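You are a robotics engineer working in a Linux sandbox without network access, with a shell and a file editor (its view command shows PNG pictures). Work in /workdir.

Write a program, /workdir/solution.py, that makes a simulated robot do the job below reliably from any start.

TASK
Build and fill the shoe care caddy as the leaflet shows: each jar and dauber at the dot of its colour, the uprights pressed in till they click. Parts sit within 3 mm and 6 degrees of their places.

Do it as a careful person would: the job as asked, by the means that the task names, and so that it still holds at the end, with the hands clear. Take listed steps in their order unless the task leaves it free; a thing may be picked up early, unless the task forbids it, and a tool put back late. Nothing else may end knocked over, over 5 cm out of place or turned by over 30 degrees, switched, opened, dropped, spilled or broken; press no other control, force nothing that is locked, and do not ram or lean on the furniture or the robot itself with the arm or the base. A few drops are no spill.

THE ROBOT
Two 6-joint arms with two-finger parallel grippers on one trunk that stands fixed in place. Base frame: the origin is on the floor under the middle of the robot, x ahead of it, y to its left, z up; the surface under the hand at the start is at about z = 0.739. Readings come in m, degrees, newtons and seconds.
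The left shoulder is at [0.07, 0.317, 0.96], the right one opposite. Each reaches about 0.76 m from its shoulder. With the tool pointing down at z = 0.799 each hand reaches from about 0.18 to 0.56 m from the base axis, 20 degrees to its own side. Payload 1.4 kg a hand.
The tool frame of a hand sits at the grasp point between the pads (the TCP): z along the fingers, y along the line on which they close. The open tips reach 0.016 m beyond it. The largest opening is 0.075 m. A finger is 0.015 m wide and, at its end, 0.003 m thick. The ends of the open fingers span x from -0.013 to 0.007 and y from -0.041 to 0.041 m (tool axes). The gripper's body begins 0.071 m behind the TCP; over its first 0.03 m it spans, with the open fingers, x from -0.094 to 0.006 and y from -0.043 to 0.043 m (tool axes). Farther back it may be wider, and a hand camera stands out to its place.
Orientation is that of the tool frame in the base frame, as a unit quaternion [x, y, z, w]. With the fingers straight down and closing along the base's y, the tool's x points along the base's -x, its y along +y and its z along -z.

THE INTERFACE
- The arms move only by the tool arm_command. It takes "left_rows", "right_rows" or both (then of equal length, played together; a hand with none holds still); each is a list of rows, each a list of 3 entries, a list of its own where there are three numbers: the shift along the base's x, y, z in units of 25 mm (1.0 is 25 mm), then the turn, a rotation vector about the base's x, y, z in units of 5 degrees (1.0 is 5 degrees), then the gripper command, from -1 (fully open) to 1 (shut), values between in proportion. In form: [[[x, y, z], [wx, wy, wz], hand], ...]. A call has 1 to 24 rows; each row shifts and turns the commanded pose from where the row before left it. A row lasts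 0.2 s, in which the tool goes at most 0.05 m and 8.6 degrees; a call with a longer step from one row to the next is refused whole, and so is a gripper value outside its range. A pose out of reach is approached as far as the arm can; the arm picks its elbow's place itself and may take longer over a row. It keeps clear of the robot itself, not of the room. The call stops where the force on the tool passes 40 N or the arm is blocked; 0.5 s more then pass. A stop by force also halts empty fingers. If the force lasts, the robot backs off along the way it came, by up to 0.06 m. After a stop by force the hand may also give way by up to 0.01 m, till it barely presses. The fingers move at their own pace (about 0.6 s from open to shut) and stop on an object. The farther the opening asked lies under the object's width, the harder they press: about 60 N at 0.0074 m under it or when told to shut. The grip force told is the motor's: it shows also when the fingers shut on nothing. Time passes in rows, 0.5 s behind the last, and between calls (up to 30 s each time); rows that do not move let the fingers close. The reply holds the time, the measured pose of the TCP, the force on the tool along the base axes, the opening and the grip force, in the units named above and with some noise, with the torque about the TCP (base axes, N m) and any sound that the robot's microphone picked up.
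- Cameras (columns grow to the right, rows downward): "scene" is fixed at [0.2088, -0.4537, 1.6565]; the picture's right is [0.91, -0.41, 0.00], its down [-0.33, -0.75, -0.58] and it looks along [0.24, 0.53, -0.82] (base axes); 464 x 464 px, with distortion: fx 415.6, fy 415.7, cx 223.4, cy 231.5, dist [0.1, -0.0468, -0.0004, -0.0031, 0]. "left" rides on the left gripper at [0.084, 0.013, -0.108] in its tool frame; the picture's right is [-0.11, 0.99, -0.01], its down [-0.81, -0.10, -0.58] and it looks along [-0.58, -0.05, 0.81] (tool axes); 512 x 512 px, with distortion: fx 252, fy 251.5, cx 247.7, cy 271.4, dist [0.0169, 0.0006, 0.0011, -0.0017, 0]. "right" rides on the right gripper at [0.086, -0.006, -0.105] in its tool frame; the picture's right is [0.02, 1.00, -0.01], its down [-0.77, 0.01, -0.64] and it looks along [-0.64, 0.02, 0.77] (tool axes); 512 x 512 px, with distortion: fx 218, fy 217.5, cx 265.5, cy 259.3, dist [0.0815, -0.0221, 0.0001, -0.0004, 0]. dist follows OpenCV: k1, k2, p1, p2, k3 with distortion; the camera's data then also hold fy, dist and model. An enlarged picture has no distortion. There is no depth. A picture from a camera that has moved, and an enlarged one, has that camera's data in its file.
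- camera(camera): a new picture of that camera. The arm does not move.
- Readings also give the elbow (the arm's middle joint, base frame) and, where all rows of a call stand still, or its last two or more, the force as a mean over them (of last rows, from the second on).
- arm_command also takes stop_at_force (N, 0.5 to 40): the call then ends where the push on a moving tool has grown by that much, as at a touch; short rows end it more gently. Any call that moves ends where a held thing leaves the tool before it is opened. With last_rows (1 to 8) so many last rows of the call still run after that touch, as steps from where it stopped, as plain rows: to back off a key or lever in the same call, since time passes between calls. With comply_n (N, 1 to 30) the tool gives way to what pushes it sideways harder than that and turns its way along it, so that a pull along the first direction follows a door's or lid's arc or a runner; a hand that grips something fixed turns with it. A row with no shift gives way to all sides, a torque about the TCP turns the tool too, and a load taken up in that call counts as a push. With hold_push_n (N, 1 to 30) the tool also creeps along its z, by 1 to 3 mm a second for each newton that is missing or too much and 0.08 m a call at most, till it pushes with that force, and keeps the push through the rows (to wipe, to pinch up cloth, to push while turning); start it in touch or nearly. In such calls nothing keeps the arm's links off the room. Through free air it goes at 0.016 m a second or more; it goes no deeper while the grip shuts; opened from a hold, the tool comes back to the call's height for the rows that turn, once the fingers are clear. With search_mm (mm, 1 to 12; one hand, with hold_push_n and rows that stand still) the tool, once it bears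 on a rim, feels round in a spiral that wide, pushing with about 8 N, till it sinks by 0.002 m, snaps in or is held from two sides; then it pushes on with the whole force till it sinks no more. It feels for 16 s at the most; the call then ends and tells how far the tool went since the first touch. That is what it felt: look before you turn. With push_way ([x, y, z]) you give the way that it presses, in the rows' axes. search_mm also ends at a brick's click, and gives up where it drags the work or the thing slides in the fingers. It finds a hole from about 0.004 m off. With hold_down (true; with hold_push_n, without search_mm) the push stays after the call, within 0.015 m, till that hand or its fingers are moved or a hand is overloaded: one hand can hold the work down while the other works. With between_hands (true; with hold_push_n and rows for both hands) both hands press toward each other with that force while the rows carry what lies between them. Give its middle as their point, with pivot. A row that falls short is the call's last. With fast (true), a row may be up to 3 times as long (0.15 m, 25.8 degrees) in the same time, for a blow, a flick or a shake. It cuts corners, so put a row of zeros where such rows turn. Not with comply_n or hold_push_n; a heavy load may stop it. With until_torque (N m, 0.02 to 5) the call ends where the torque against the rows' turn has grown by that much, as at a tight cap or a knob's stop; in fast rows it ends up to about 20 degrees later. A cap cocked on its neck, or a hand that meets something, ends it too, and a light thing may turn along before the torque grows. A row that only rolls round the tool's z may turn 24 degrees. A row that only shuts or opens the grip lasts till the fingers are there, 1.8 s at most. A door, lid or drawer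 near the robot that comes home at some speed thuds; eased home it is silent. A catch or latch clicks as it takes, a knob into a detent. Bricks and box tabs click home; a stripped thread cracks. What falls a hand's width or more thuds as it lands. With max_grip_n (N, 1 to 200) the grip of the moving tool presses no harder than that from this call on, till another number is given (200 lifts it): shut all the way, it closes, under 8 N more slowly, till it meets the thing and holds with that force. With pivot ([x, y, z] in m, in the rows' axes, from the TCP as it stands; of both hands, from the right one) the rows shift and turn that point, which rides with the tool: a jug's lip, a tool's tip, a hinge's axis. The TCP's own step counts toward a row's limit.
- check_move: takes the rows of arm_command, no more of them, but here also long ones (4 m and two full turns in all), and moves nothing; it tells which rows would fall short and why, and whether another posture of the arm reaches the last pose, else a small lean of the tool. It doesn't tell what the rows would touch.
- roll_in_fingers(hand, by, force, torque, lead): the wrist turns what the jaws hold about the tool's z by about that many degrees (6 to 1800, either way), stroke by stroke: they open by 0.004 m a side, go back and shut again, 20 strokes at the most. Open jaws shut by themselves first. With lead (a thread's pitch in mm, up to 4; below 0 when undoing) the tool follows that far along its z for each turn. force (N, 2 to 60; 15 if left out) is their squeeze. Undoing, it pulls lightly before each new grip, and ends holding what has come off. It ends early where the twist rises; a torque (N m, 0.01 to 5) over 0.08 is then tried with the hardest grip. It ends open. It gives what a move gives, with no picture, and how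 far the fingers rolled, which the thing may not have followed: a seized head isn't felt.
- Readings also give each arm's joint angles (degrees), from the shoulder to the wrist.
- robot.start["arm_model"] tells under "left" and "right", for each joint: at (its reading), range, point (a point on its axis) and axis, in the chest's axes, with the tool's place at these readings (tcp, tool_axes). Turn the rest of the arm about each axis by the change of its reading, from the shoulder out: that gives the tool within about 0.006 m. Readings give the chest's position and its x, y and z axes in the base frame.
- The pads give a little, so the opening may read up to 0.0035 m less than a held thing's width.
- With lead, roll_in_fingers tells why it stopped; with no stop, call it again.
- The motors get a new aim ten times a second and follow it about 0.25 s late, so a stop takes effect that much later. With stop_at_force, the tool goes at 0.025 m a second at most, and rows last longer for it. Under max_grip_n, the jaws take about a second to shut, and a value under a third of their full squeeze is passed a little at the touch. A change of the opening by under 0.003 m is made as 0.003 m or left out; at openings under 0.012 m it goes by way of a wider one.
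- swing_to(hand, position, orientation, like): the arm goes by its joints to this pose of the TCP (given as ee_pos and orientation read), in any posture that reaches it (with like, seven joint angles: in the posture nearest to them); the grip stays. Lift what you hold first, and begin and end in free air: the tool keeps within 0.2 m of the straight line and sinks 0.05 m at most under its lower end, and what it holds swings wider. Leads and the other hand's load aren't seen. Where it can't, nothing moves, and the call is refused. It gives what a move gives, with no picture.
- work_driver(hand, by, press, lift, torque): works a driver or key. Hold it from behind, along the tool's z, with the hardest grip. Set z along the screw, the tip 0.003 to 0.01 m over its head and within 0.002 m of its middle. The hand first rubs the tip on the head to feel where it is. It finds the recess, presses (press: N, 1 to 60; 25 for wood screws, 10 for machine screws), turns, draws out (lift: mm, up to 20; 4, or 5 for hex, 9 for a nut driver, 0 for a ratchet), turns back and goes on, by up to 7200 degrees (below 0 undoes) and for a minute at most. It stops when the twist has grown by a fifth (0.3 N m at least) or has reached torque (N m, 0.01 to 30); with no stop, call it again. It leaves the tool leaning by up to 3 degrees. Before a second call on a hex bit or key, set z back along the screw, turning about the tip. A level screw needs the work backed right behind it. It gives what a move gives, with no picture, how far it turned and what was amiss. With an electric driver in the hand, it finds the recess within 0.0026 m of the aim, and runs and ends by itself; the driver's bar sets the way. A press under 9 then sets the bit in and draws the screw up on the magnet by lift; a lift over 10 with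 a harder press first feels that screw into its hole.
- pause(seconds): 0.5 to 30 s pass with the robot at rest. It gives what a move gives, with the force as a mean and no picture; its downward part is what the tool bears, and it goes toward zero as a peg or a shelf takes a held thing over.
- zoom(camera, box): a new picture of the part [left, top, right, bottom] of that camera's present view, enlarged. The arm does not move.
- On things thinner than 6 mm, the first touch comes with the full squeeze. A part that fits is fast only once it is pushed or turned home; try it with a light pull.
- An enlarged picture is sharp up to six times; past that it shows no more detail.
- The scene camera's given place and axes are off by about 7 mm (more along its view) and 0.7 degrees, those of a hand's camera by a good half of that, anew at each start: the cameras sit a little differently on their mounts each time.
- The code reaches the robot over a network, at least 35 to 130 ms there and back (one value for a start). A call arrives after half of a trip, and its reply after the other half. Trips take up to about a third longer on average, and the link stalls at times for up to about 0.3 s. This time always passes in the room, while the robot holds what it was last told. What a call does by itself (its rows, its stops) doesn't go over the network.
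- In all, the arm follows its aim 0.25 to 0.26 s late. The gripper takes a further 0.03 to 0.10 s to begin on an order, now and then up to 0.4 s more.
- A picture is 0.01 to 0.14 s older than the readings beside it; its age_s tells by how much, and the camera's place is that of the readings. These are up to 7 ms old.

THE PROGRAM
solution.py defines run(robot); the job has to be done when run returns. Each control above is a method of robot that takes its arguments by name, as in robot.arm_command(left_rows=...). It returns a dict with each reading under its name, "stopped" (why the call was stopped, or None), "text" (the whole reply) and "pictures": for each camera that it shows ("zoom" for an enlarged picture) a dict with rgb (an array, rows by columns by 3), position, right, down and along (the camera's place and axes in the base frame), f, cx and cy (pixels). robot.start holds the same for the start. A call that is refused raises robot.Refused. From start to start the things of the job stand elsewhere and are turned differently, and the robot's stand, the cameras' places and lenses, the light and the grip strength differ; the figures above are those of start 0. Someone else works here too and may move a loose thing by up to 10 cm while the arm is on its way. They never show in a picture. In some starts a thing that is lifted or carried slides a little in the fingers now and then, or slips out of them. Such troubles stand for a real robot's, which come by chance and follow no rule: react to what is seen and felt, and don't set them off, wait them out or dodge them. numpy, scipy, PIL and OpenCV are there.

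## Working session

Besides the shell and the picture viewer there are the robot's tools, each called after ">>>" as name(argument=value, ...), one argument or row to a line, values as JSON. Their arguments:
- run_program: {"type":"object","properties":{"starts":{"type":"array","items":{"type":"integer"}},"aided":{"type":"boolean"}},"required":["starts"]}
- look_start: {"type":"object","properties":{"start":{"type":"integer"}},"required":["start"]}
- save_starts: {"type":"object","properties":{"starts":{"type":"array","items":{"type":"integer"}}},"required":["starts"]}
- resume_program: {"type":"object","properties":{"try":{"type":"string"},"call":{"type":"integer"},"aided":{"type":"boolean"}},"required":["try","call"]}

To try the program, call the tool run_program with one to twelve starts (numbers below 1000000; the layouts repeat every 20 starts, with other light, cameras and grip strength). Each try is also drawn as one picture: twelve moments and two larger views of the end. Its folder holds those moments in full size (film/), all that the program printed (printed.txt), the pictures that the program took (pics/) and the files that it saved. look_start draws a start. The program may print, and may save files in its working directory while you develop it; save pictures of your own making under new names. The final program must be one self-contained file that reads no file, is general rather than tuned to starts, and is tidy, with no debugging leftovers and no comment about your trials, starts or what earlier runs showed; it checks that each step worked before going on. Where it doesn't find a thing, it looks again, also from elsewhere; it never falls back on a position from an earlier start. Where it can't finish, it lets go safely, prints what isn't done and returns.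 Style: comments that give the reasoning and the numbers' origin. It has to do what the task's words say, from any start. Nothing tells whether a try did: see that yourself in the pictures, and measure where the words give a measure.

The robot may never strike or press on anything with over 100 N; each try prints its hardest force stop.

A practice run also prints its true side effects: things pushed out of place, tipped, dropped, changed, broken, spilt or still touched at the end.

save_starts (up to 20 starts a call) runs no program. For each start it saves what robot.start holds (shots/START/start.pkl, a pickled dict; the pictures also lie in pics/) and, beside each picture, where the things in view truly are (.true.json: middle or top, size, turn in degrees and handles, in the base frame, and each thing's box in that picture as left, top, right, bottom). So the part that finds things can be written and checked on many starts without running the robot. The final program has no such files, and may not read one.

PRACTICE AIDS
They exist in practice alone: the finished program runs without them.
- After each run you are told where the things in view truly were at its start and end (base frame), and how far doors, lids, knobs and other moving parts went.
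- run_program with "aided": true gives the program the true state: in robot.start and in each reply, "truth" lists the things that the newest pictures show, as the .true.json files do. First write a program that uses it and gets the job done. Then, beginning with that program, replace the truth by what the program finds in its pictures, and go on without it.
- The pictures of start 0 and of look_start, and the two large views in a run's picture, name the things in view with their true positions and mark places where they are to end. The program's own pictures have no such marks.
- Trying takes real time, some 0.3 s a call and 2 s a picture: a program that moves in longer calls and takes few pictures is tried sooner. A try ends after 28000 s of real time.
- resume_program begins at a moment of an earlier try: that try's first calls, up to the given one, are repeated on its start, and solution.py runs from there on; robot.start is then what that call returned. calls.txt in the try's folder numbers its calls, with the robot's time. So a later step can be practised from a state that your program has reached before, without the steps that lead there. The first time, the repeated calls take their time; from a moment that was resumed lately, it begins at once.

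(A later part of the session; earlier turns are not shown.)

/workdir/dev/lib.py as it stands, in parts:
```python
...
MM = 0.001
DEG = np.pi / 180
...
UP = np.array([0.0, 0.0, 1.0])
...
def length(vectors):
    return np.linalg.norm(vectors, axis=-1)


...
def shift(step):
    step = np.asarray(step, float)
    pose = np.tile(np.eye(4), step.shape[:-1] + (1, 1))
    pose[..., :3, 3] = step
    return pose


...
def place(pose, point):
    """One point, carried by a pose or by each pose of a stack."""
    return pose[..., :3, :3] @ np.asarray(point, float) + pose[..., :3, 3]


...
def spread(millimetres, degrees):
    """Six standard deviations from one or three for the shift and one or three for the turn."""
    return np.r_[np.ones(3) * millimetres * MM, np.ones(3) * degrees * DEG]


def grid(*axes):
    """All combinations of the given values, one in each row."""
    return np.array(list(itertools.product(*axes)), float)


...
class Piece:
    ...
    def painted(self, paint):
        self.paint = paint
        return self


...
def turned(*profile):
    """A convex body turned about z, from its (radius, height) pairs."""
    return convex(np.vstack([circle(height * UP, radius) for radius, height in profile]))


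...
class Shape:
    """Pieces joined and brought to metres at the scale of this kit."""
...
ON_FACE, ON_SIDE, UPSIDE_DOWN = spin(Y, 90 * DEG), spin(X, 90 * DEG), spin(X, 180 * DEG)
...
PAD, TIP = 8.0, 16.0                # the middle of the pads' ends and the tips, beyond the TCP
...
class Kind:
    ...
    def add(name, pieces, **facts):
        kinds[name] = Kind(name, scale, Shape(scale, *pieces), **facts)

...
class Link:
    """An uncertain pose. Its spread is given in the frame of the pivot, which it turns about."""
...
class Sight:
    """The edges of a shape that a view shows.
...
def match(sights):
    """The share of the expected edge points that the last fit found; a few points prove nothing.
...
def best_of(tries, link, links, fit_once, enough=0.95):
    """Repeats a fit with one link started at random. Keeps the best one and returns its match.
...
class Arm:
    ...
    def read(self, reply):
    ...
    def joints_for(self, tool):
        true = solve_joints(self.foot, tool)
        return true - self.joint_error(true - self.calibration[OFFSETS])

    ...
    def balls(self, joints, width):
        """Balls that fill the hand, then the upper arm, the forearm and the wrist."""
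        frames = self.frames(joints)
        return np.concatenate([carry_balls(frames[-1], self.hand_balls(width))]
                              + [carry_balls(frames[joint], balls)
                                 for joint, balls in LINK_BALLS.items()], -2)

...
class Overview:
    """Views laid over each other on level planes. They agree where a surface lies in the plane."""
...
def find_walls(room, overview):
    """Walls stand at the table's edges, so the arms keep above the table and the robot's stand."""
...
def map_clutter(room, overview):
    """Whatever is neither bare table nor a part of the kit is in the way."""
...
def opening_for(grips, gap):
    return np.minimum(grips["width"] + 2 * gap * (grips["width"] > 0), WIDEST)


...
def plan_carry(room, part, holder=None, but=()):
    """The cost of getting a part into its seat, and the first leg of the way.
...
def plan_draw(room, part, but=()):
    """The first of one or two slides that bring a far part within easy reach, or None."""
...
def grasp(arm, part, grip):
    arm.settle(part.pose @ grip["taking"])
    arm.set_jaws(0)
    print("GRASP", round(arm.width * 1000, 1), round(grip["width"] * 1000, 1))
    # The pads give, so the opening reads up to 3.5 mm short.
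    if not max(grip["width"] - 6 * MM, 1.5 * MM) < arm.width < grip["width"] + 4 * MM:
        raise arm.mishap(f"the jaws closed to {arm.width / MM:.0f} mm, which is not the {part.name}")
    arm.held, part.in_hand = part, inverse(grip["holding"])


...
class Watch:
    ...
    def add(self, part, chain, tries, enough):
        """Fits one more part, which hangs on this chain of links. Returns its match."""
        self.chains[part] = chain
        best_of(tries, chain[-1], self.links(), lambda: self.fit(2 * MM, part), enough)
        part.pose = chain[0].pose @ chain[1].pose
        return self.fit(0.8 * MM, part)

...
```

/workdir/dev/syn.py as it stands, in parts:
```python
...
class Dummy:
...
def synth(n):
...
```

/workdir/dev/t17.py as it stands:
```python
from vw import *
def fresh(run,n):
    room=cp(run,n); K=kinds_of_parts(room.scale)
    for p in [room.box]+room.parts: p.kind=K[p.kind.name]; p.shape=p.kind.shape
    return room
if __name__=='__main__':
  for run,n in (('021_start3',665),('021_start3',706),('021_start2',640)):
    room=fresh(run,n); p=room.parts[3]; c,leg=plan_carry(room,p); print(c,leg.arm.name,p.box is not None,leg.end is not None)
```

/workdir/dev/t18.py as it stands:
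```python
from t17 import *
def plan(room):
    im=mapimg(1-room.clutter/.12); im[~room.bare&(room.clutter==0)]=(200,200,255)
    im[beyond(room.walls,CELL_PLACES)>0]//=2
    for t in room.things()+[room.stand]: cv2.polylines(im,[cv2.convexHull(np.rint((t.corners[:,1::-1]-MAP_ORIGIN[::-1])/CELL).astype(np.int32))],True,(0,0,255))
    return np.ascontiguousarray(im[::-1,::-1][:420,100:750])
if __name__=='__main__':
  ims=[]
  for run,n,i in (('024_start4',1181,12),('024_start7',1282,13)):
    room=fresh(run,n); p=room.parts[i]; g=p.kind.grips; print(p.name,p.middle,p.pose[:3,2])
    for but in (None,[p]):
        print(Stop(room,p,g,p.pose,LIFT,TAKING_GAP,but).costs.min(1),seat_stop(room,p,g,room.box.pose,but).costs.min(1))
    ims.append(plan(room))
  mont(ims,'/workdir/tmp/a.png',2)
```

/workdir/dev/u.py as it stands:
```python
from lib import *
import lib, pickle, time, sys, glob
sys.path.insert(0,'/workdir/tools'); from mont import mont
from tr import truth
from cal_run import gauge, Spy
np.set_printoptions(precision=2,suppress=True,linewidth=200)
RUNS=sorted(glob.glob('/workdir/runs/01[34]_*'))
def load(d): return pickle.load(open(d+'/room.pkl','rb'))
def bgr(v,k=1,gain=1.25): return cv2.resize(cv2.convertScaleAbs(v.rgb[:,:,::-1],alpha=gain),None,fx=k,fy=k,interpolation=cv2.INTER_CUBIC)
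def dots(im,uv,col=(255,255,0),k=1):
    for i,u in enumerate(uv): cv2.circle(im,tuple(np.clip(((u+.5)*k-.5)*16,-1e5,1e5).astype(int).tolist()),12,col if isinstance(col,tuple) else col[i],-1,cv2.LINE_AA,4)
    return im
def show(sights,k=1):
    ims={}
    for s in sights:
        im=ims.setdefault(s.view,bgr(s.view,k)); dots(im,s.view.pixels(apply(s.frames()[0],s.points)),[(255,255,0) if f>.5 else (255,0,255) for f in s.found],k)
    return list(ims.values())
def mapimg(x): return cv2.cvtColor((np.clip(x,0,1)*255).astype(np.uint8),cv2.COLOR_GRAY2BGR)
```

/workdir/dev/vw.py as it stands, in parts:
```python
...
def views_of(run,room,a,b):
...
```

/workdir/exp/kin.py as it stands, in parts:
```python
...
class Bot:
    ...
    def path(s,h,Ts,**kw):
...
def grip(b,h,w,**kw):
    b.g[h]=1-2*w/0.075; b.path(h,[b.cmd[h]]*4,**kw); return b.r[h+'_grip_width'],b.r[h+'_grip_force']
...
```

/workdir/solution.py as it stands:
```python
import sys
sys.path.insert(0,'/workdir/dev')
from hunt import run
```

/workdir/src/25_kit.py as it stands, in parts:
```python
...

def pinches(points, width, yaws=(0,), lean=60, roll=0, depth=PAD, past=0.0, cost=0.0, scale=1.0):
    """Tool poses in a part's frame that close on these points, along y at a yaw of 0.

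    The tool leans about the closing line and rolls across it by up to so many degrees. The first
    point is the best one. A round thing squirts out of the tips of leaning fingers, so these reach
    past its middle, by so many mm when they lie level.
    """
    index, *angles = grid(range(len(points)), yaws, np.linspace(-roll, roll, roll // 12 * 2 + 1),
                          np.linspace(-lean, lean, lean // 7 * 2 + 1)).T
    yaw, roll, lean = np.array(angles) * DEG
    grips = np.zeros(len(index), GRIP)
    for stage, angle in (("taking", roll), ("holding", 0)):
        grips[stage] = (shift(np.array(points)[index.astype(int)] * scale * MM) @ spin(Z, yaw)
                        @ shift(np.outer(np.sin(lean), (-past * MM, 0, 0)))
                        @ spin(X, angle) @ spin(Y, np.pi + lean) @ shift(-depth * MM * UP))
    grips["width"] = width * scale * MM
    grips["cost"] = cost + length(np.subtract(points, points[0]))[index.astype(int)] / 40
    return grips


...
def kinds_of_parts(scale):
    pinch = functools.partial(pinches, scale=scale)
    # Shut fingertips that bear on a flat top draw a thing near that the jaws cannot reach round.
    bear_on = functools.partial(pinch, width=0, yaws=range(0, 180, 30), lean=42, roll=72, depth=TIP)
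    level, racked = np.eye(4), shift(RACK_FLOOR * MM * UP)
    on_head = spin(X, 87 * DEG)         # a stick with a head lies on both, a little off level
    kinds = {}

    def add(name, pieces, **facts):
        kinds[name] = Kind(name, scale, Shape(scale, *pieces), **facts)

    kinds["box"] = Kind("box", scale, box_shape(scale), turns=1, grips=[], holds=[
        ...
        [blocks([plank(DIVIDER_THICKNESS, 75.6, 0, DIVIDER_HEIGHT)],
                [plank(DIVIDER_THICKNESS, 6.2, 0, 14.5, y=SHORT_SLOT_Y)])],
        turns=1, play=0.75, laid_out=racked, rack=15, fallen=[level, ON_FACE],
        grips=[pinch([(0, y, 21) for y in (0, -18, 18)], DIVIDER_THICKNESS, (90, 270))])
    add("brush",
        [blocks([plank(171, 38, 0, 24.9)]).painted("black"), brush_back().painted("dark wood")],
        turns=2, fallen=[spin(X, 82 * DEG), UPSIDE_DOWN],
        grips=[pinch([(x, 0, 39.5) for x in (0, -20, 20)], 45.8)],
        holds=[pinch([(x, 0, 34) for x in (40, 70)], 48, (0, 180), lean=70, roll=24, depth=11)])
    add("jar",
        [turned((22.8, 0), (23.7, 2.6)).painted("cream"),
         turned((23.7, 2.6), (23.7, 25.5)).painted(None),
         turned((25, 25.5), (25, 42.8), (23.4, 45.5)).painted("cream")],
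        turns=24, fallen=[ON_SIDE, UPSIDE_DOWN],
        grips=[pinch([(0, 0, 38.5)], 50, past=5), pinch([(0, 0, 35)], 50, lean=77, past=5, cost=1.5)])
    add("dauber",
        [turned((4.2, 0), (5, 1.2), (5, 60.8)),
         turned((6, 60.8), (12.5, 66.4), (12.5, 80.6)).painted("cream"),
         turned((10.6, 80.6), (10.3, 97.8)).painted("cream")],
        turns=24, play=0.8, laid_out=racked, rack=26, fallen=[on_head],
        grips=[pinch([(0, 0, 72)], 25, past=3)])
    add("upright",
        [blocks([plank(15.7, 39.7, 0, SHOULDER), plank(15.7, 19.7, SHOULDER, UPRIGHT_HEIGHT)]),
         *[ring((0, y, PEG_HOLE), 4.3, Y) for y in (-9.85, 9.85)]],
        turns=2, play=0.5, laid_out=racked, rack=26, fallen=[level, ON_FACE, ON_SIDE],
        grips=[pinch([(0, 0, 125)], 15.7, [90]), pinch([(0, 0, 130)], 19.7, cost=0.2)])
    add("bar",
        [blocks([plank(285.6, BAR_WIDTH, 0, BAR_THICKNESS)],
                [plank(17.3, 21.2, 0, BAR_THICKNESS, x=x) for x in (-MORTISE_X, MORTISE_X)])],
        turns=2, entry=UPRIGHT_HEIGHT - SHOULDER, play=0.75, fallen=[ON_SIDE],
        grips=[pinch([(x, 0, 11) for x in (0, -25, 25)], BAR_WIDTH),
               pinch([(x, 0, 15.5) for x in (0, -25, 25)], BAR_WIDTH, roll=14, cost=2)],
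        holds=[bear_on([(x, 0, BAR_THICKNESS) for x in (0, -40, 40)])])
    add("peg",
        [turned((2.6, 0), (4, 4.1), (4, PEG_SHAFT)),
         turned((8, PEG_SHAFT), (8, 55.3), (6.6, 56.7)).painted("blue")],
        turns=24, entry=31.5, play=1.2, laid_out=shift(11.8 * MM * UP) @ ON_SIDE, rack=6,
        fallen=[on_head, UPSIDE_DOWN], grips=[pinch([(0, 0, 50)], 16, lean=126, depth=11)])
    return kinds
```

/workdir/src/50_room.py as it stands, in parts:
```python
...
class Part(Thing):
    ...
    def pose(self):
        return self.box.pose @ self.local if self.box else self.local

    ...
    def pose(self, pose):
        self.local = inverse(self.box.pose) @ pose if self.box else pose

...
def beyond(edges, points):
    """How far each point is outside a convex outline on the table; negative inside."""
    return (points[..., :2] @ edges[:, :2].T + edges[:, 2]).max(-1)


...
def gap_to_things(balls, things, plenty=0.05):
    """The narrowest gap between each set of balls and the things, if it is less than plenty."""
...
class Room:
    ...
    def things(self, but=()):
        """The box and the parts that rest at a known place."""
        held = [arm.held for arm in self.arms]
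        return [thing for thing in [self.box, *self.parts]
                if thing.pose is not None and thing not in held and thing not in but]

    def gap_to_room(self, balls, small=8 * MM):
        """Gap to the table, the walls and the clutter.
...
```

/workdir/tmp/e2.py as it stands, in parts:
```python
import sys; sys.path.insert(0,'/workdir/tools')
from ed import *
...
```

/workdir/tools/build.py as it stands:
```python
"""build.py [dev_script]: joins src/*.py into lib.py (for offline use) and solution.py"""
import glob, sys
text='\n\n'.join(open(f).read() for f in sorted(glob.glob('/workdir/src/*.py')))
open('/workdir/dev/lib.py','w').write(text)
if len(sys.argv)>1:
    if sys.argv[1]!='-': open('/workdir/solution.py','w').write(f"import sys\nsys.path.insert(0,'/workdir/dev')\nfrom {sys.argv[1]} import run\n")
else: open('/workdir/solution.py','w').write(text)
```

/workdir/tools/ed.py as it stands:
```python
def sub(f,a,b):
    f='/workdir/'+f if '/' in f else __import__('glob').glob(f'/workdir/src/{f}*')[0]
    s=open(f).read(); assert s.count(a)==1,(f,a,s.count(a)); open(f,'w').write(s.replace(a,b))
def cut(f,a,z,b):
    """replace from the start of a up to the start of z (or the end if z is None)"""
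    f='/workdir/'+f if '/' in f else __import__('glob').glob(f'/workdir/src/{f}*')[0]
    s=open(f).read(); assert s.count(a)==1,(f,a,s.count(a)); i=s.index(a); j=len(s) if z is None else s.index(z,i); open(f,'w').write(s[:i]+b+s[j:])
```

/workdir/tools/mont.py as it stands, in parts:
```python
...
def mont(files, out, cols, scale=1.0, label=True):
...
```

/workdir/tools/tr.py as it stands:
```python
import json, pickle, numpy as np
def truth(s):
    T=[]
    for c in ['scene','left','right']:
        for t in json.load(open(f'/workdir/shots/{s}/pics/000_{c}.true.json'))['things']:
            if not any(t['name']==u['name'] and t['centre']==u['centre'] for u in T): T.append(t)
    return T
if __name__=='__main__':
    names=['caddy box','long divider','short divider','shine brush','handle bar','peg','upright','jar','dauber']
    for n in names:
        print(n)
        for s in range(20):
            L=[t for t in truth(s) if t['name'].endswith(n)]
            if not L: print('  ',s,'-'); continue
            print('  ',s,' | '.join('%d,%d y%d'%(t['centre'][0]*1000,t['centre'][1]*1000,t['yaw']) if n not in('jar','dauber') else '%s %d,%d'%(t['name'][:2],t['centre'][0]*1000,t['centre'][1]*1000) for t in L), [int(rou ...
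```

View /workdir/tmp/a.png

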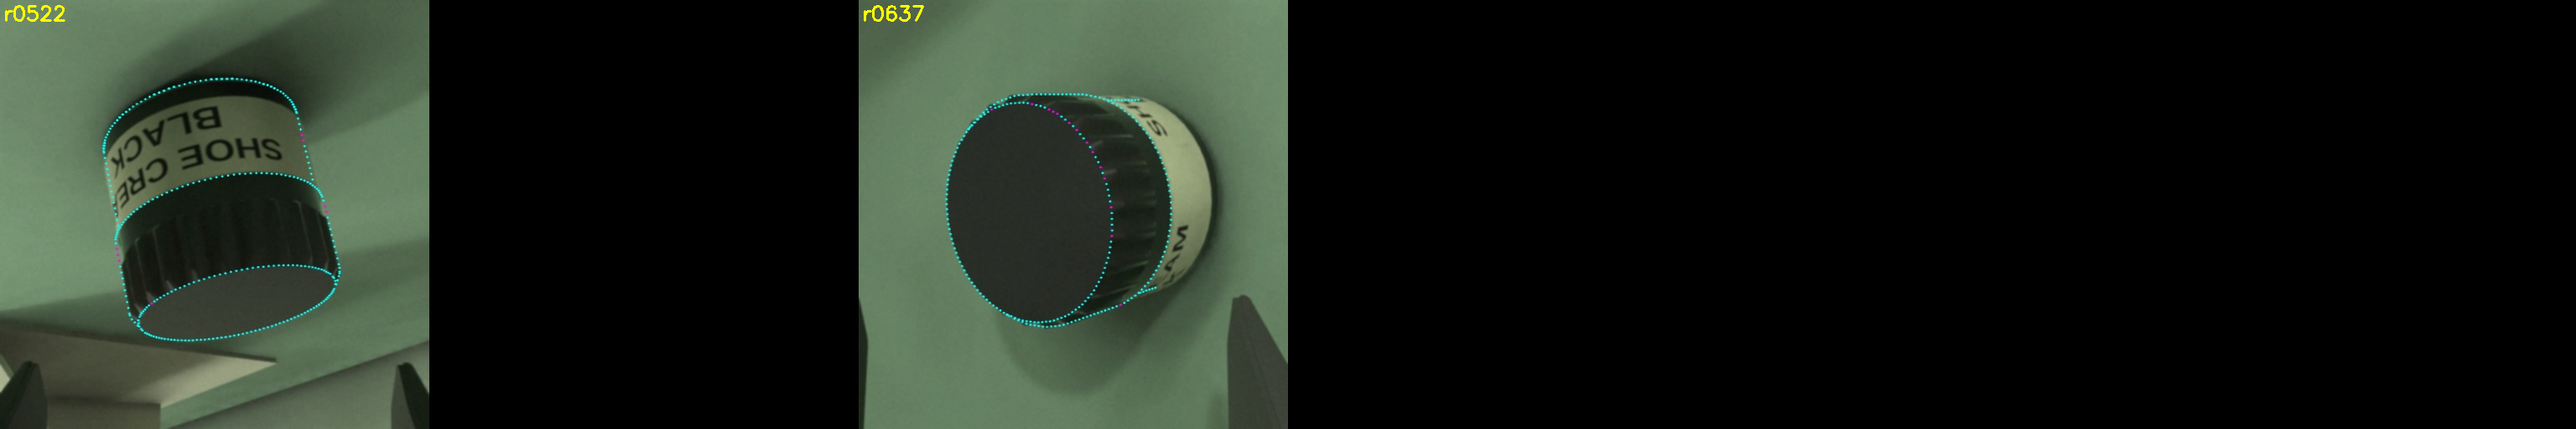

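```bash
cd /workdir && for r in 025_start8 025_start11; do awk '/CHECKPOINT.*jar/{f=1} /CHECKPOINT.*dauber/{f=0} f' runs/$r/log.txt | grep "^  " | awk '{print $1,$5,$15,$16}' | tr '\n' ';' | cut -c1-700; echo; done
```

```text
531 46.8 73 81;538 33.2 73 85;541 30.1 73 84;544 24.3 77 84;547 20.8 78 84;550 16.4 77 86;553 9.7 79 86;556 3.7 82 89;559 -0.1 84 82;562 -0.3 81 86;569 0.3 84 88;576 1.5 83 87;583 0.5 83 85;715 49.0 78 85;722 33.7 73 85;725 30.9 76 84;728 26.2 74 85;731 20.6 78 82;734 15.3 72 86;737 11.1 84 85;740 6.5 86 85;743 -0.5 86 83;746 -0.3 85 82;753 3.9 67 81;760 3.9 67 83;767 3.9 77 83;774 -0.4 98 92;781 -0.6 99 93;788 -0.7 99 93;795 -0.7 98 93;866 45.2 79 77;873 32.9 81 80;876 30.6 69 81;879 28.2 80 82;882 20.5 84 82;885 17.0 74 84;888 14.0 75 86;891 6.6 80 85;894 3.2 76 85;897 -0.1 83 86;900 -0.1 84 87;907 0.0 83 86;914 0.4 82 84;937 44.4 70 85;944 33.0 73 86;947 31.2 71 87;950 27.6 73 87;953 21.8

489 47.3 74 85;496 34.5 74 86;499 30.3 78 84;502 28.2 73 86;505 21.3 75 85;508 14.9 81 86;511 12.8 78 84;514 7.9 78 82;517 3.1 74 81;520 -0.8 77 82;523 -0.8 77 82;553 48.1 59 82;557 30.8 72 77;564 30.3 69 79;567 29.0 70 79;570 24.4 68 80;573 18.5 71 88;576 12.6 77 90;579 9.5 79 90;582 3.6 86 90;585 0.3 86 88;588 -0.1 85 90;595 -0.1 88 87;602 3.2 85 89;609 0.8 84 89;613 1.0 85 87;639 55.1 77 79;646 33.6 78 81;649 29.8 78 82;652 23.8 80 82;655 19.9 78 91;658 14.6 78 92;661 10.3 79 92;664 5.3 80 93;667 2.7 80 92;670 1.2 81 92;673 1.2 80 92;680 3.3 82 93;687 3.3 80 93;694 3.0 80 92;701 2.4 81 93;708 2.2 81 94;715 2.3 80 94;826 46.7 73 90;833 33.0 72 86;836 30.5 74 88;839 24.9 75 85;842 19.9 75 8
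```

```bash
cd /workdir && tools/P 025_start8 1 1 w767 w781
```

```text
(no output)
```

View /workdir/tmp/a.png

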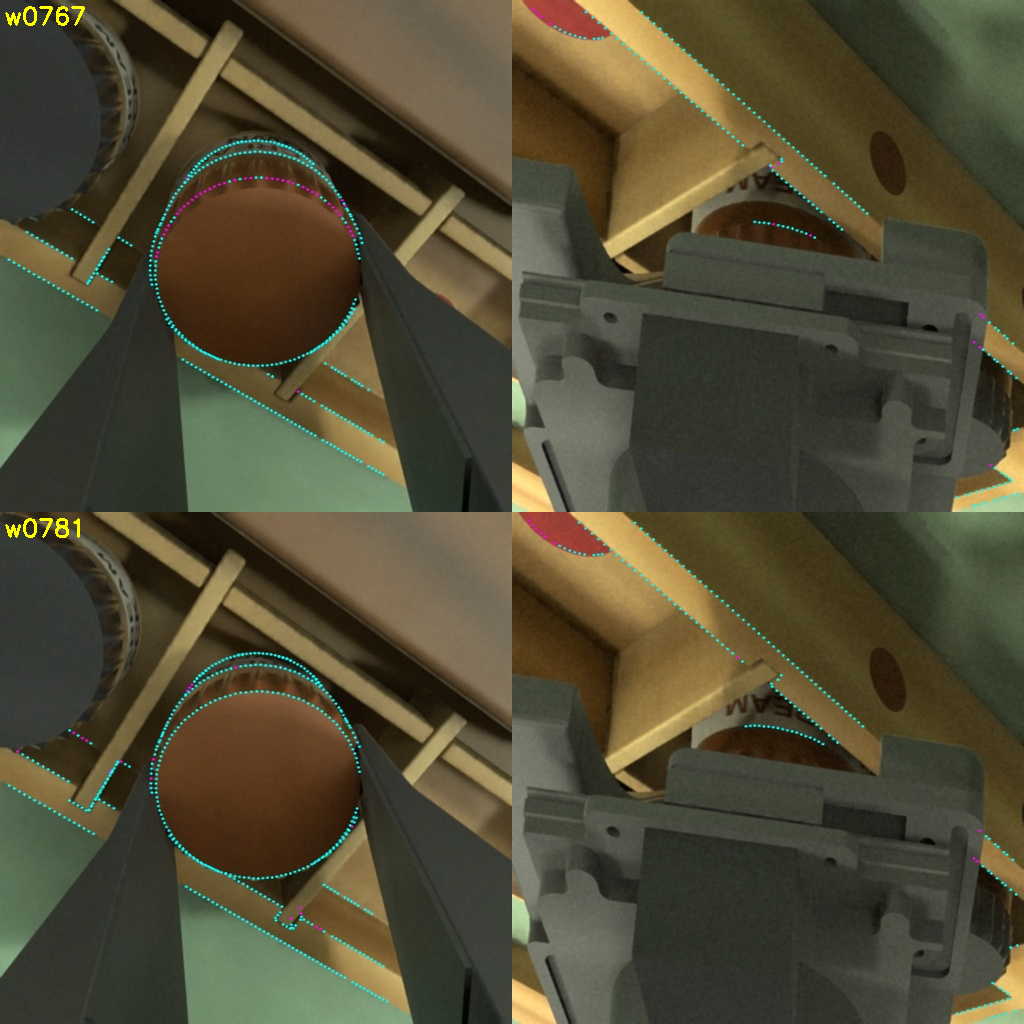

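```bash
cd /workdir && cat > dev/t29.py <<'E'
from t17 import *
ims=[]
for run,cpn,n in (('025_start8',700,715),('025_start8',520,531),('025_start11',480,489),('025_start11',545,553),('025_start11',630,639),('025_start8',860,866)):
    room=fresh(run,cpn); p=next(p for p in room.parts if not p.done)
    for a in room.arms: a.mishaps=[]
    V=views_of(run,room,n-1,n)
    M=pickle.load(open('/workdir/runs/'+run+'/moves.pkl','rb')); m=[m for m in M if m[0]<=n and m[7]][-1]; a=room.arms[m[1]=='right']
    v=[v for v in V if v.arm is a][0]
    T=a.tool; pad=place(T,8*MM*UP); P=shift(pad-38.5*MM*room.scale*UP)
    to=inverse(v.pose)@T; cam=Link(v.pose,spread(1e-3,1e-3)); g=Link(inverse(v.pose)@P,spread((4,2,4),(2,6,2)),to@shift(8*MM*UP))
    def once():
        global S; S=[Sight(v,p.shape,cam,[cam,g])]; fit(S,1.5*MM); return match(S)
    q=best_of(150,g,[g],once,2); once()
    print(run,n,p.name,round(q,2),g.change/spread(1,1),'lean %.0f'%(np.arccos(-T[2,2])/DEG),a.width/room.scale); ims+=show(S)
mont(ims,'/workdir/tmp/a.png',3)
E
cd dev && python t29.py
```

```text
025_start8 715 brown jar 0.89 [ 0.19  0.56 -3.39  1.15  0.78  0.37] lean 8 0.047998497627160866
025_start8 531 black jar 0.86 [-1.25  0.86 -0.62  0.4   0.47 -0.12] lean 22 0.047998497627160866
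025_start11 489 black jar 0.89 [-2.31  0.52 -0.32 -1.04 -0.83 -0.08] lean 0 0.048322075170272066
025_start11 553 brown jar 0.84 [-1.93  1.56  3.05 -0.09 -0.13 -0.11] lean 45 0.04872475913002433
025_start11 639 red jar 0.54 [-11.51   0.49  -1.83  -1.09 -13.04   0.54] lean 38 0.04771804923064366
025_start8 866 brown jar 0.85 [ 0.45 -0.55 -0.45  0.09  0.51  0.21] lean 22 0.0487951531894374
```

View /workdir/tmp/a.png

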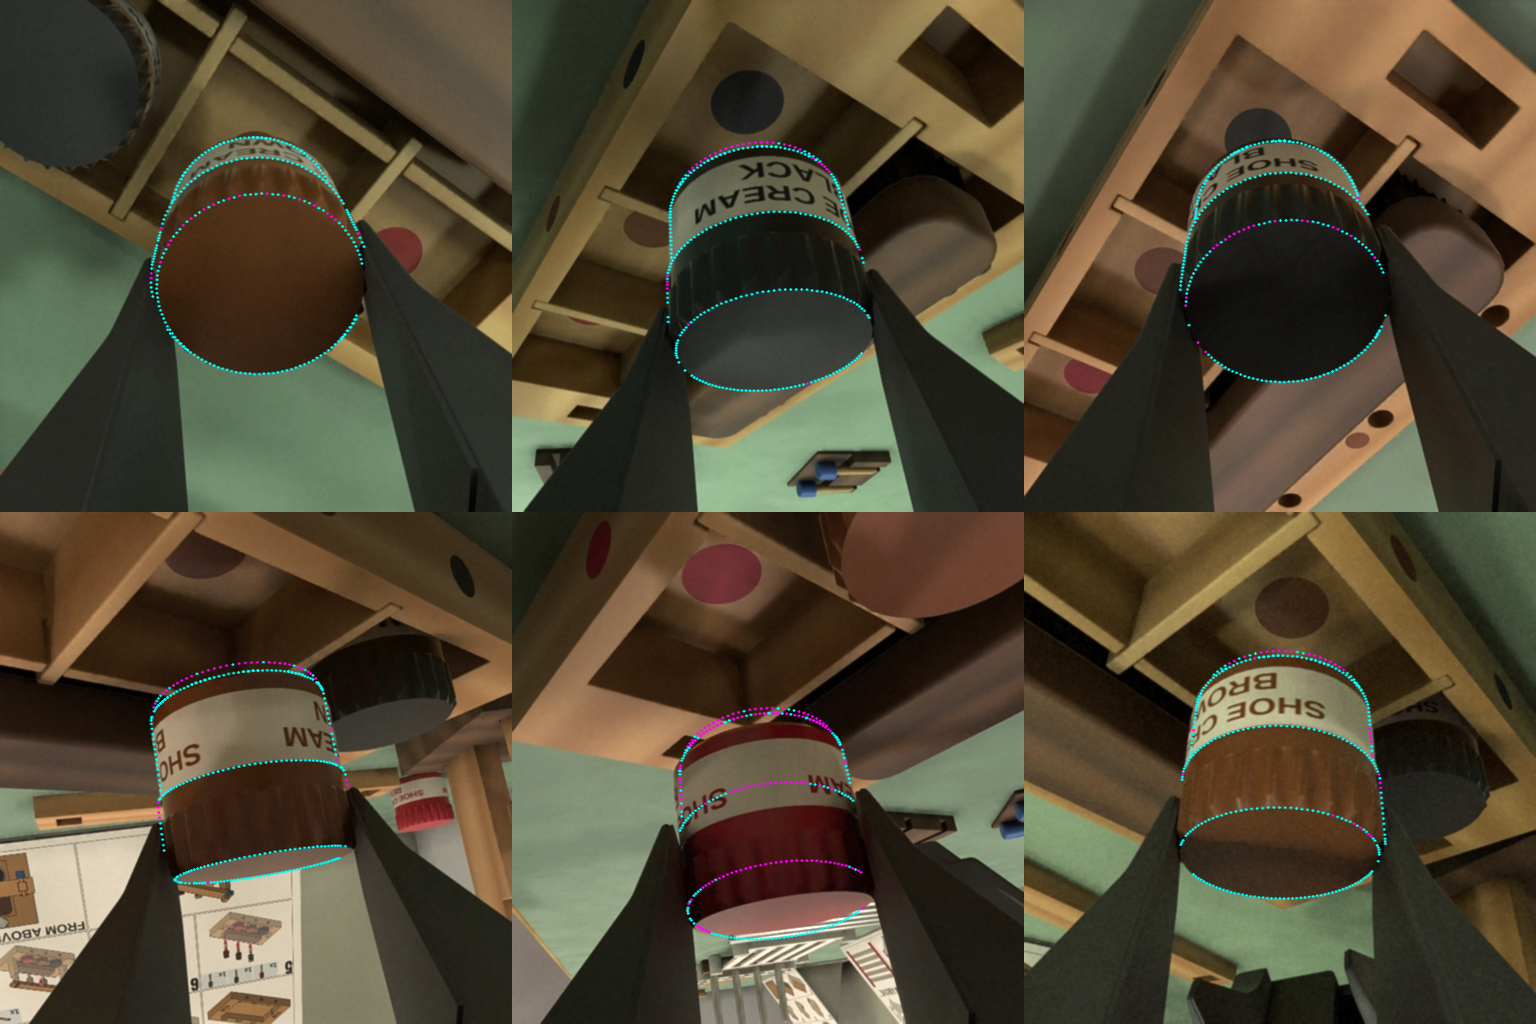

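```bash
cd /workdir && cat > dev/t30.py <<'E'
from t17 import *
D=[]
for run,cpn,n in (('025_start8',700,715),('025_start8',520,531),('025_start11',480,489),('025_start11',545,553),('025_start11',630,639),('025_start8',860,866),('025_start11',630,646),('025_start8',700,781)):
    room=fresh(run,cpn); V=views_of(run,room,n-1,n)
    M=pickle.load(open('/workdir/runs/'+run+'/moves.pkl','rb')); m=[m for m in M if m[0]<=n and m[7]][-1]; a=room.arms[m[1]=='right']
    v=[v for v in V if v.arm is a][0]; T=a.tool
    D.append((v,shift(place(T,8*MM*UP)-38.5*MM*room.scale*UP),T,room.scale))
def shape(q,s):
    r0,zb,rb,z1,z2,z3,rl,zt,rt=q
    return Shape(s,turned((r0,0),(rb,zb),(rb,z1)),turned((rb,z1),(rb,z2)),turned((rb,z2),(rb,z3)),turned((rl,z3),(rl,zt),(rt,45.5)))
G=[Link(inverse(v.pose)@P,spread((4,2,4),(1.5,4,1.5)),inverse(v.pose)@T@shift(8*MM*UP)) for v,P,T,s in D]
def score(q,tries=1):
    out=[];SS=[]
    for (v,P,T,s),g in zip(D,G):
        sh=shape(q,s); cam=Link(v.pose,spread(1e-3,1e-3)); keep=g.change
        def once(t=1.5 if tries>1 else .5):
            global S; S=[Sight(v,sh,cam,[cam,g])]; fit(S,t*MM,.2*MM); return S[0].found.mean()
        best_of(tries,g,[g],once,2); out.append(once(.4)); SS+=S
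        if tries==1: g.change=keep
    return np.mean(out),SS,out
q=np.array([22.8,1.5,23.7,3.5,22,28.5,25,44,24.2])
best=score(q,60)[0]
for step in (1,.6,.3):
    for it in range(2):
        for i in (0,1,2,3,4,5,7,8):
            for d in (-step,step):
                r=q.copy(); r[i]+=d*(.5 if i in(0,2,8) else 1)
                if r[1]<.3 or r[7]>45.3 or r[1]>r[3]-.2: continue
                sc=score(r)[0]
                if sc>best: best,q=sc,r
    best,SS,o=score(q,20); print(q,best,np.round(o,2))
for g in G: print(g.change/spread(1,1))
mont([i[90:450,100:440] for i in show(SS)],'/workdir/tmp/a.png',4)
E
cd dev && time python t30.py
```

```text
[22.3  1.5 24.2  4.5 22.  28.5 25.  44.  23.7] 0.7807616672854992 [0.8  0.81 0.81 0.71 0.74 0.78 0.76 0.83]
[22.9  1.5 24.5  4.5 22.  28.5 25.  44.  23.4] 0.8125880435788708 [0.8  0.86 0.82 0.77 0.79 0.82 0.81 0.82]
[23.2  1.2 24.5  4.5 22.3 28.8 25.  43.7 23.1] 0.8289714540795818 [0.8  0.87 0.83 0.81 0.81 0.85 0.85 0.81]
[ 1.05  0.74 -3.1   1.46 -1.98  0.25]
[-3.87  0.79  1.24  0.13  2.24  0.  ]
[-0.61  0.49 -0.74 -0.6  -4.66 -0.03]
[-5.45  1.55  5.67 -0.12  2.66  0.12]
[-17.46   0.45  -1.59  -0.06   0.03   0.03]
[-2.35 -0.45  1.39  0.33  2.35  0.01]
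[-17.72   0.57   0.71  -0.44   2.93   0.34]
[ 0.92  0.46 -2.23 -0.13 -2.19 -0.01]
real	0m20.068s
user	0m20.211s
sys	0m0.048s
```

View /workdir/tmp/a.png

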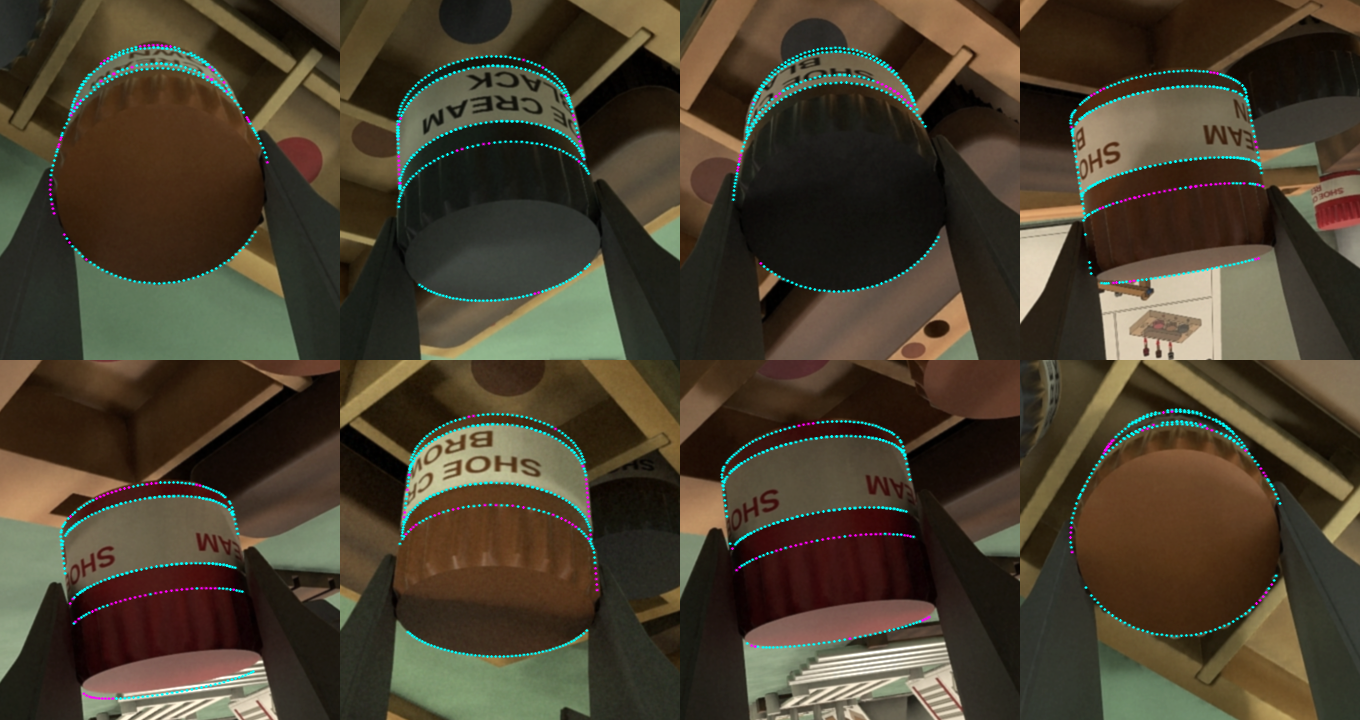

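```bash
cd /workdir && python - <<'E'
s=open('dev/t30.py').read()
s=s.replace("turned((rb,z2),(rb,z3)),turned((rl,z3),(rl,zt),(rt,45.5)))","turned((rb,z2),(rl,z3),(rl,45.5-1.3*(rl-rt)),(rt,45.5)))")
s=s.replace("q=np.array([22.8,1.5,23.7,3.5,22,28.5,25,44,24.2])","q=np.array([23.2,1.5,24.4,4.5,22.3,29,25,44,23.6])").replace("(0,1,2,3,4,5,7,8)","(0,1,2,3,4,8)")
open('dev/t30.py','w').write(s)
E
cd dev && time python t30.py
```

```text
[22.7  1.5 24.4  4.5 22.3 29.  25.  44.  23.6] 0.6923704116059501 [0.79 0.69 0.81 0.74 0.57 0.74 0.39 0.81]
[23.3  1.5 24.4  4.5 22.3 29.  25.  44.  23.6] 0.6937930953339186 [0.79 0.69 0.8  0.69 0.6  0.75 0.41 0.8 ]
[23.3  1.2 24.4  4.5 22.3 29.  25.  44.  23.6] 0.7379261192691513 [0.79 0.71 0.81 0.76 0.75 0.75 0.54 0.81]
[-0.51  0.45 -2.4   0.68  0.75  0.26]
[-3.57  0.56  2.27  0.49 -0.32 -0.1 ]
[-3.14  0.42  0.64 -0.6  -0.31 -0.09]
[-5.44  1.55  5.76 -0.11  2.77  0.07]
[-16.97   0.44  -2.58  -0.08  -0.35   0.05]
[-2.41 -0.39  1.74  0.38  2.42 -0.12]
[-11.77   0.94 -10.28  -0.18  -8.89   0.1 ]
[-0.01  0.23 -2.01 -0.3  -0.34 -0.01]
real	0m19.938s
user	0m20.071s
sys	0m0.056s
```

```bash
cd /workdir/dev && python - <<'E'
from u import *
for n in (0,1,2,3,5,8,9,11,13):
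    T=truth(n); b=[t for t in T if t['name']=='caddy box'][0]; s=b['size'][0]/.2775
    print(n,round(s,3),[np.round(np.array(t['size'])/s*1000,1) for t in T if 'jar' in t['name']][:2])
from t17 import *
print([cp(r,600).scale for r in ('025_start8','025_start11')])
E
```

```text
0 1.059 [array([50. , 50. , 45.3]), array([50. , 50. , 45.3])]
1 0.991 [array([49.4, 49.4, 45.4]), array([49.4, 49.4, 45.4])]
2 1.027 [array([49.7, 49.7, 44.8]), array([49.7, 49.7, 44.8])]
3 0.962 [array([49.9, 49.9, 44.7]), array([49.9, 49.9, 44.7])]
5 0.959 [array([50.1, 50.1, 44.9]), array([50.1, 50.1, 44.9])]
8 1.005 [array([49.7, 49.7, 44.8]), array([49.7, 49.7, 44.8])]
9 1.02 [array([50. , 50. , 45.1]), array([50. , 50. , 45.1])]
11 0.995 [array([50.3, 50.3, 45.2]), array([50.3, 50.3, 45.2])]
13 0.937 [array([50.2, 50.2, 44.8]), array([50.2, 50.2, 44.8])]
[np.float64(1.0041980974988916), np.float64(0.9933348232844477)]
```

```bash
cd /workdir && cat >> dev/t30.py <<'E'
# joint least squares on the profile
def shape(q,s):
    r0,zb,rb,z1,z2,z3,rl,rt=q
    return Shape(s,turned((r0,0),(rb,zb),(rb,z1)),turned((rb,z1),(rb,z2)),turned((rb,z2),(rl,z3),(rl,45-1.3*(rl-rt)),(rt,45)))
keep=[0,1,2,3,4,5,7]; D=[D[i] for i in keep]; G=[G[i] for i in keep]
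for k in (1,.98,.96,.94):
    q=np.array([23.3*k,1.2,24.4*k,4.5,22.2,29,25*k,23.6*k])
    best=score(q,30)[0]
    for step in (.6,.3,.3):
        for i in (0,1,2,3,4,6,7):
            for d in (-step,step):
                r=q.copy(); r[i]+=d*(.5 if i in(0,2,6,7) else 1)
                if r[1]<.3: continue
                sc=score(r)[0]
                if sc>best: best,q=sc,r
        best,SS,o=score(q,10)
    print(k,q,round(best,3),np.round(o,2),np.mean([g.change/spread(1,1) for i,g in enumerate(G) if i!=4],0))
    if k==.96: mont([i[90:450,100:440] for i in show(SS)],'/workdir/tmp/a.png',4)
E
cd dev && time python t30.py | tail -4
```

```text
1 [23.3   1.5  24.7   5.1  23.4  29.   24.55 23.75] 0.869 [0.82 0.92 0.83 0.89 0.91 0.88 0.81] [-2.41  0.47  0.78  0.05  0.23  0.03]
0.98 [22.83  0.6  24.06  4.5  22.5  29.   25.1  23.43] 0.759 [0.78 0.76 0.8  0.75 0.66 0.74 0.83] [-1.82  0.54 -0.16  0.07  0.33  0.02]
0.96 [22.67  1.5  23.57  4.5  21.9  29.   23.7  22.51] 0.758 [0.79 0.63 0.75 0.76 0.81 0.75 0.82] [ 0.47  0.42 -3.25  0.11  0.19 -0.03]
0.94 [21.9   1.8  23.39  5.1  22.2  29.   23.05 22.18] 0.783 [0.8  0.73 0.75 0.78 0.82 0.76 0.84] [ 0.95  0.66 -4.88 -0.03  0.67  0.03]
real	1m0.105s
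user	1m0.062s
sys	0m0.067s
```

```bash
cd /workdir && cat > tmp/e3.py <<'E'
import sys; sys.path.insert(0,'/workdir/tools')
from ed import *
cut('25','''        [turned((22.8, 0), (23.7, 2.6))''','''    add("dauber"''','''        [turned((23.3, 0), (24.7, 1.5), (24.7, 5.1)).painted("cream"),
         turned((24.7, 5.1), (24.7, 23.5)).painted(None),
         turned((24.7, 23.5), (24.7, 43.7), (23.8, 45)).painted("cream")],
        turns=24, fallen=[ON_SIDE, UPSIDE_DOWN],
        grips=[pinch([(0, 0, 38)], 50, past=4)],
        holds=[pinch([(0, 0, z) for z in (32, 26, 37)], 60, lean=77, roll=48, past=3)])
''')
sub('25','''    grips["cost"] = cost + length(np.subtract(points, points[0]))[index.astype(int)] / 40
''','''    grips["cost"] = (cost + length(np.subtract(points, points[0]))[index.astype(int)] / 40
                     + (width > 0) * (roll / (24 * DEG)) ** 2)
''')
sub('70','''    if not max(grip["width"] - 6 * MM, 1.5 * MM) < arm.width''','''    if not max(0.75 * grip["width"] - 2 * MM, 1.5 * MM) < arm.width''')
E
python tmp/e3.py && python tools/build.py - && cat > dev/t31.py <<'E'
from syn import *
for n in (2,3,12,16):
  for dx in (0,.012):
    room=synth(n); out=[]
    for p in room.parts:
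        if p.kind.name!='jar': continue
        p.pose=shift((dx,0,0))@p.pose
        t=time.time(); c,leg=plan_carry(room,p)
        if c>4:
            d=plan_draw(room,p)
            if d: g=d.grip['taking']; out.append('%s %.1f draw lean %d tilt %d z %d by %s t%.0f'%(p.name,c,np.arccos(-g[2,2])/DEG,np.arcsin(g[2,1])/DEG,place(g,8*MM*UP)[2]*1000,(d.end-d.start)[:2,3]*1000,time.time()-t))
            else: out.append('%s %.1f NO DRAW'%(p.name,c))
    print(n,dx,'; '.join(out))
E
cd dev && python t31.py
```

```text
2 0 brown jar inf draw lean 56 tilt -12 z 37 by [-150.5    68.71] t7
2 0.012 brown jar inf draw lean 65 tilt 24 z 37 by [-122.87   66.57] t8
3 0 red jar inf draw lean 68 tilt 48 z 35 by [-146.31    1.45] t7
3 0.012 red jar inf draw lean 72 tilt 48 z 35 by [-42.16 -14.5 ] t13
12 0 brown jar 4.5 draw lean 47 tilt -24 z 39 by [-107.37   29.59] t3; red jar inf draw lean 68 tilt 48 z 39 by [-54.64 -22.14] t19
12 0.012 brown jar 5.2 draw lean 47 tilt -24 z 39 by [-130.89   15.37] t3; red jar inf NO DRAW
16 0 red jar 5.0 NO DRAW
16 0.012 red jar inf draw lean 63 tilt 36 z 38 by [-81.01 -18.09] t8
```

```bash
cd /workdir && cat > tmp/e4.py <<'E'
import sys; sys.path.insert(0,'/workdir/tools')
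from ed import *
cut('25','def pinches(','    yaw, roll, lean = np.array','''def pinches(points, width, yaws=(0,), leans=np.linspace(-60, 60, 17), rolls=(0,), depth=PAD, past=0.0,
            cost=0.0, scale=1.0):
    """Tool poses in a part's frame that close on these points, along y at a yaw of 0.

    The tool leans about the closing line and rolls across it. The first point is the best one. A round
    thing squirts out of the tips of leaning fingers, so these reach past its middle, by so many mm when
    they lie level.
    """
    index, *angles = grid(range(len(points)), yaws, rolls, leans).T
''')
sub('25','lean=42, roll=72, depth=TIP)','leans=range(-42, 43, 7),\n                                rolls=range(-72, 73, 12), depth=TIP)')
sub('25','''48, (0, 180), lean=70, roll=24, depth=11)])''','''48, (0, 180), range(-70, 71, 7), range(-24, 25, 12),
                     depth=11)])''')
cut('25','''        grips=[pinch([(0, 0, 38)], 50, past=4)],''','''    add("dauber"''','''        grips=[pinch([(0, 0, 38)], 50, past=4), pinch([(0, 0, 38)], 50, leans=range(-64, -50, 2), cost=1.5)],
        holds=[pinch([(0, 0, z) for z in (30, 36)], 60, leans=range(-74, -40, 3), rolls=range(-48, 49, 12),
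                     past=past, cost=cost) for past, cost in ((4, 0), (0, 2), (-3, 7))])
''')
sub('25','BAR_WIDTH, roll=14, cost=2)','BAR_WIDTH, rolls=(-14, 0, 14), cost=1.7)')
sub('25','16, lean=126, depth=11)','16, leans=range(-126, 127, 7), depth=11)')
E
python tmp/e4.py && python tools/build.py - && cd dev && python t31.py
```

```text
2 0 brown jar 6.6 draw lean 56 tilt -12 z 36 by [-150.5    68.71] t19
2 0.012 brown jar inf draw lean 59 tilt 12 z 36 by [-155.7    83.29] t17
3 0 red jar inf draw lean 70 tilt 36 z 34 by [-79.84  14.56] t29
3 0.012 red jar inf NO DRAW
12 0 brown jar 4.5 draw lean 46 tilt -24 z 38 by [-97.03 -10.18] t7; red jar 7.7 draw lean 64 tilt 24 z 38 by [-59.84  34.43] t55
12 0.012 brown jar 5.2 draw lean 48 tilt -24 z 38 by [-120.59   19.02] t7; red jar inf NO DRAW
16 0 red jar 5.0 NO DRAW
16 0.012 red jar 7.4 draw lean 62 tilt 12 z 37 by [-91.06 -19.24] t17
```

```bash
cd /workdir && python - <<'E'
import sys; sys.path.insert(0,'/workdir/tools')
from ed import *
sub('dev/t17.py',"    return room\n","""    room.stand=Room(__import__('syn').Dummy(0)).stand
    for a in room.arms: vars(a).setdefault('mishaps',[]); vars(a).setdefault('sounds',collections.Counter())
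    return room
""")
E
cat > dev/t32.py <<'E'
from t18 import *
def why(room,p,grips,top=4):
  for arm in room.arms:
    tools=(p.pose@p.kind.turns)[:,None]@grips['taking']; tools=tools.reshape(-1,4,4); op=np.tile(opening_for(grips,TAKING_GAP),len(p.kind.turns))
    T=np.stack([tools,tools@BACKED_OFF]); J=arm.joints_for(T); ok=arm.room(J).min(0)>2*DEG
    if not ok.any(): continue
    J=J[:,ok]; B=arm.balls(J,np.broadcast_to(op[ok],J.shape[:-1])); tools=tools[ok]
    wall=(-beyond(room.walls,B)-B[...,3]).min(-1).min(0); things=gap_to_things(B,room.things([p])).min(0)
    w=room.walls; room.walls=np.array([[1,0,-9.]]); cl=room.gap_to_room(B).min(0); room.walls=w
    G=np.c_[wall,things,cl]*1000
    for i in np.argsort(-G.min(1))[:top]: print(p.name,arm.name,'wall,things,clutter',G[i],'lean %d'%(np.arccos(-tools[i,2,2])/DEG),(J[0,i]/DEG).round())
if __name__=='__main__':
  run='025_start12'; room=fresh(run,197); V=[v for v in views_of(run,room,0,197) if v.wide]
  ov=Overview(room,V); find_walls(room,ov); map_clutter(room,ov)
  for p in room.parts:
    if p.kind.name=='jar':
        print(p.name,'to wall',-beyond(room.walls,p.middle)); why(room,p,p.kind.grips); why(room,p,p.kind.holds,2)
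  cv2.imwrite('/workdir/tmp/a.png',cv2.resize(plan(room),None,fx=1.5,fy=1.5))
E
cd dev && python t32.py
```

```text
black jar to wall 0.056998932779938116
black jar left wall,things,clutter [ 1.41 10.81  4.33] lean 61 [ -4.  40.  40. -48. -25.  14.]
black jar left wall,things,clutter [ 1.09 10.8   9.62] lean 59 [ -4.  39.  38. -44. -24.  15.]
black jar left wall,things,clutter [ 1.07  2.69 29.6 ] lean 45 [-13.  37.  27. -16.   8.  -9.]
black jar left wall,things,clutter [ 0.78 12.47  9.62] lean 59 [ -4.  40.  38. -44. -24.  14.]
black jar right wall,things,clutter [21.85 -7.98 22.28] lean 54 [ 54.  80. -58.  18. -29.  27.]
black jar right wall,things,clutter [24.65 -8.1  16.85] lean 56 [ 54.  78. -52.  12. -30.  26.]
black jar right wall,things,clutter [ 26.78 -11.85  11.44] lean 58 [ 55.  76. -47.   6. -31.  25.]
black jar right wall,things,clutter [ 26.84 -15.14  -4.67] lean 64 [ 55.  74. -37.  -8. -34.  22.]
black jar left wall,things,clutter [ 1.74  1.55 21.36] lean 42 [ -8.  37.  25. -11. -17.  36.]
black jar left wall,things,clutter [ 1.73  1.55 14.89] lean 42 [ -8.  38.  25. -12. -17.  36.]
black jar right wall,things,clutter [20.01 -8.24 22.83] lean 53 [ 54.  81. -60.  19. -28.  27.]
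black jar right wall,things,clutter [25.34 -8.45 12.49] lean 51 [ 54.  82. -62.  19. -21. -10.]
brown jar to wall 0.19319010760150013
brown jar right wall,things,clutter [164.47  41.08  23.26] lean 53 [ 18.  80. -59.  23. -36.  34.]
brown jar right wall,things,clutter [167.06  40.89  17.83] lean 55 [ 19.  78. -53.  18. -37.  34.]
brown jar right wall,things,clutter [149.65  16.63  25.56] lean 51 [  5.  75. -49.  16.  32. -27.]
brown jar right wall,things,clutter [149.14  16.23  26.09] lean 52 [  5.  76. -50.  16.  32. -27.]
brown jar right wall,things,clutter [163.2   37.58  23.83] lean 52 [ 18.  81. -60.  25. -35.  35.]
brown jar right wall,things,clutter [161.12  38.18  23.82] lean 52 [ 18.  82. -62.  26. -35.  35.]
red jar to wall 0.04236960458554995
red jar left wall,things,clutter [-3.7  -2.19 -4.35] lean 63 [-18.  83. -53.  -2.   2.  -1.]
red jar left wall,things,clutter [-4.93  6.21 -6.19] lean 61 [-18.  85. -59.   3.   2.  -1.]
red jar left wall,things,clutter [-12.96   7.59  -5.9 ] lean 63 [-15.  85. -57.   0. -15.   7.]
red jar left wall,things,clutter [-13.28   7.77  -8.48] lean 61 [-15.  88. -65.   7. -15.   8.]
red jar left wall,things,clutter [-2.03 -1.87 -3.9 ] lean 59 [-20.  82. -51.   3.  19. -72.]
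red jar left wall,things,clutter [-3.96 -1.92 -4.24] lean 59 [-20.  83. -52.   4.  19. -72.]
```

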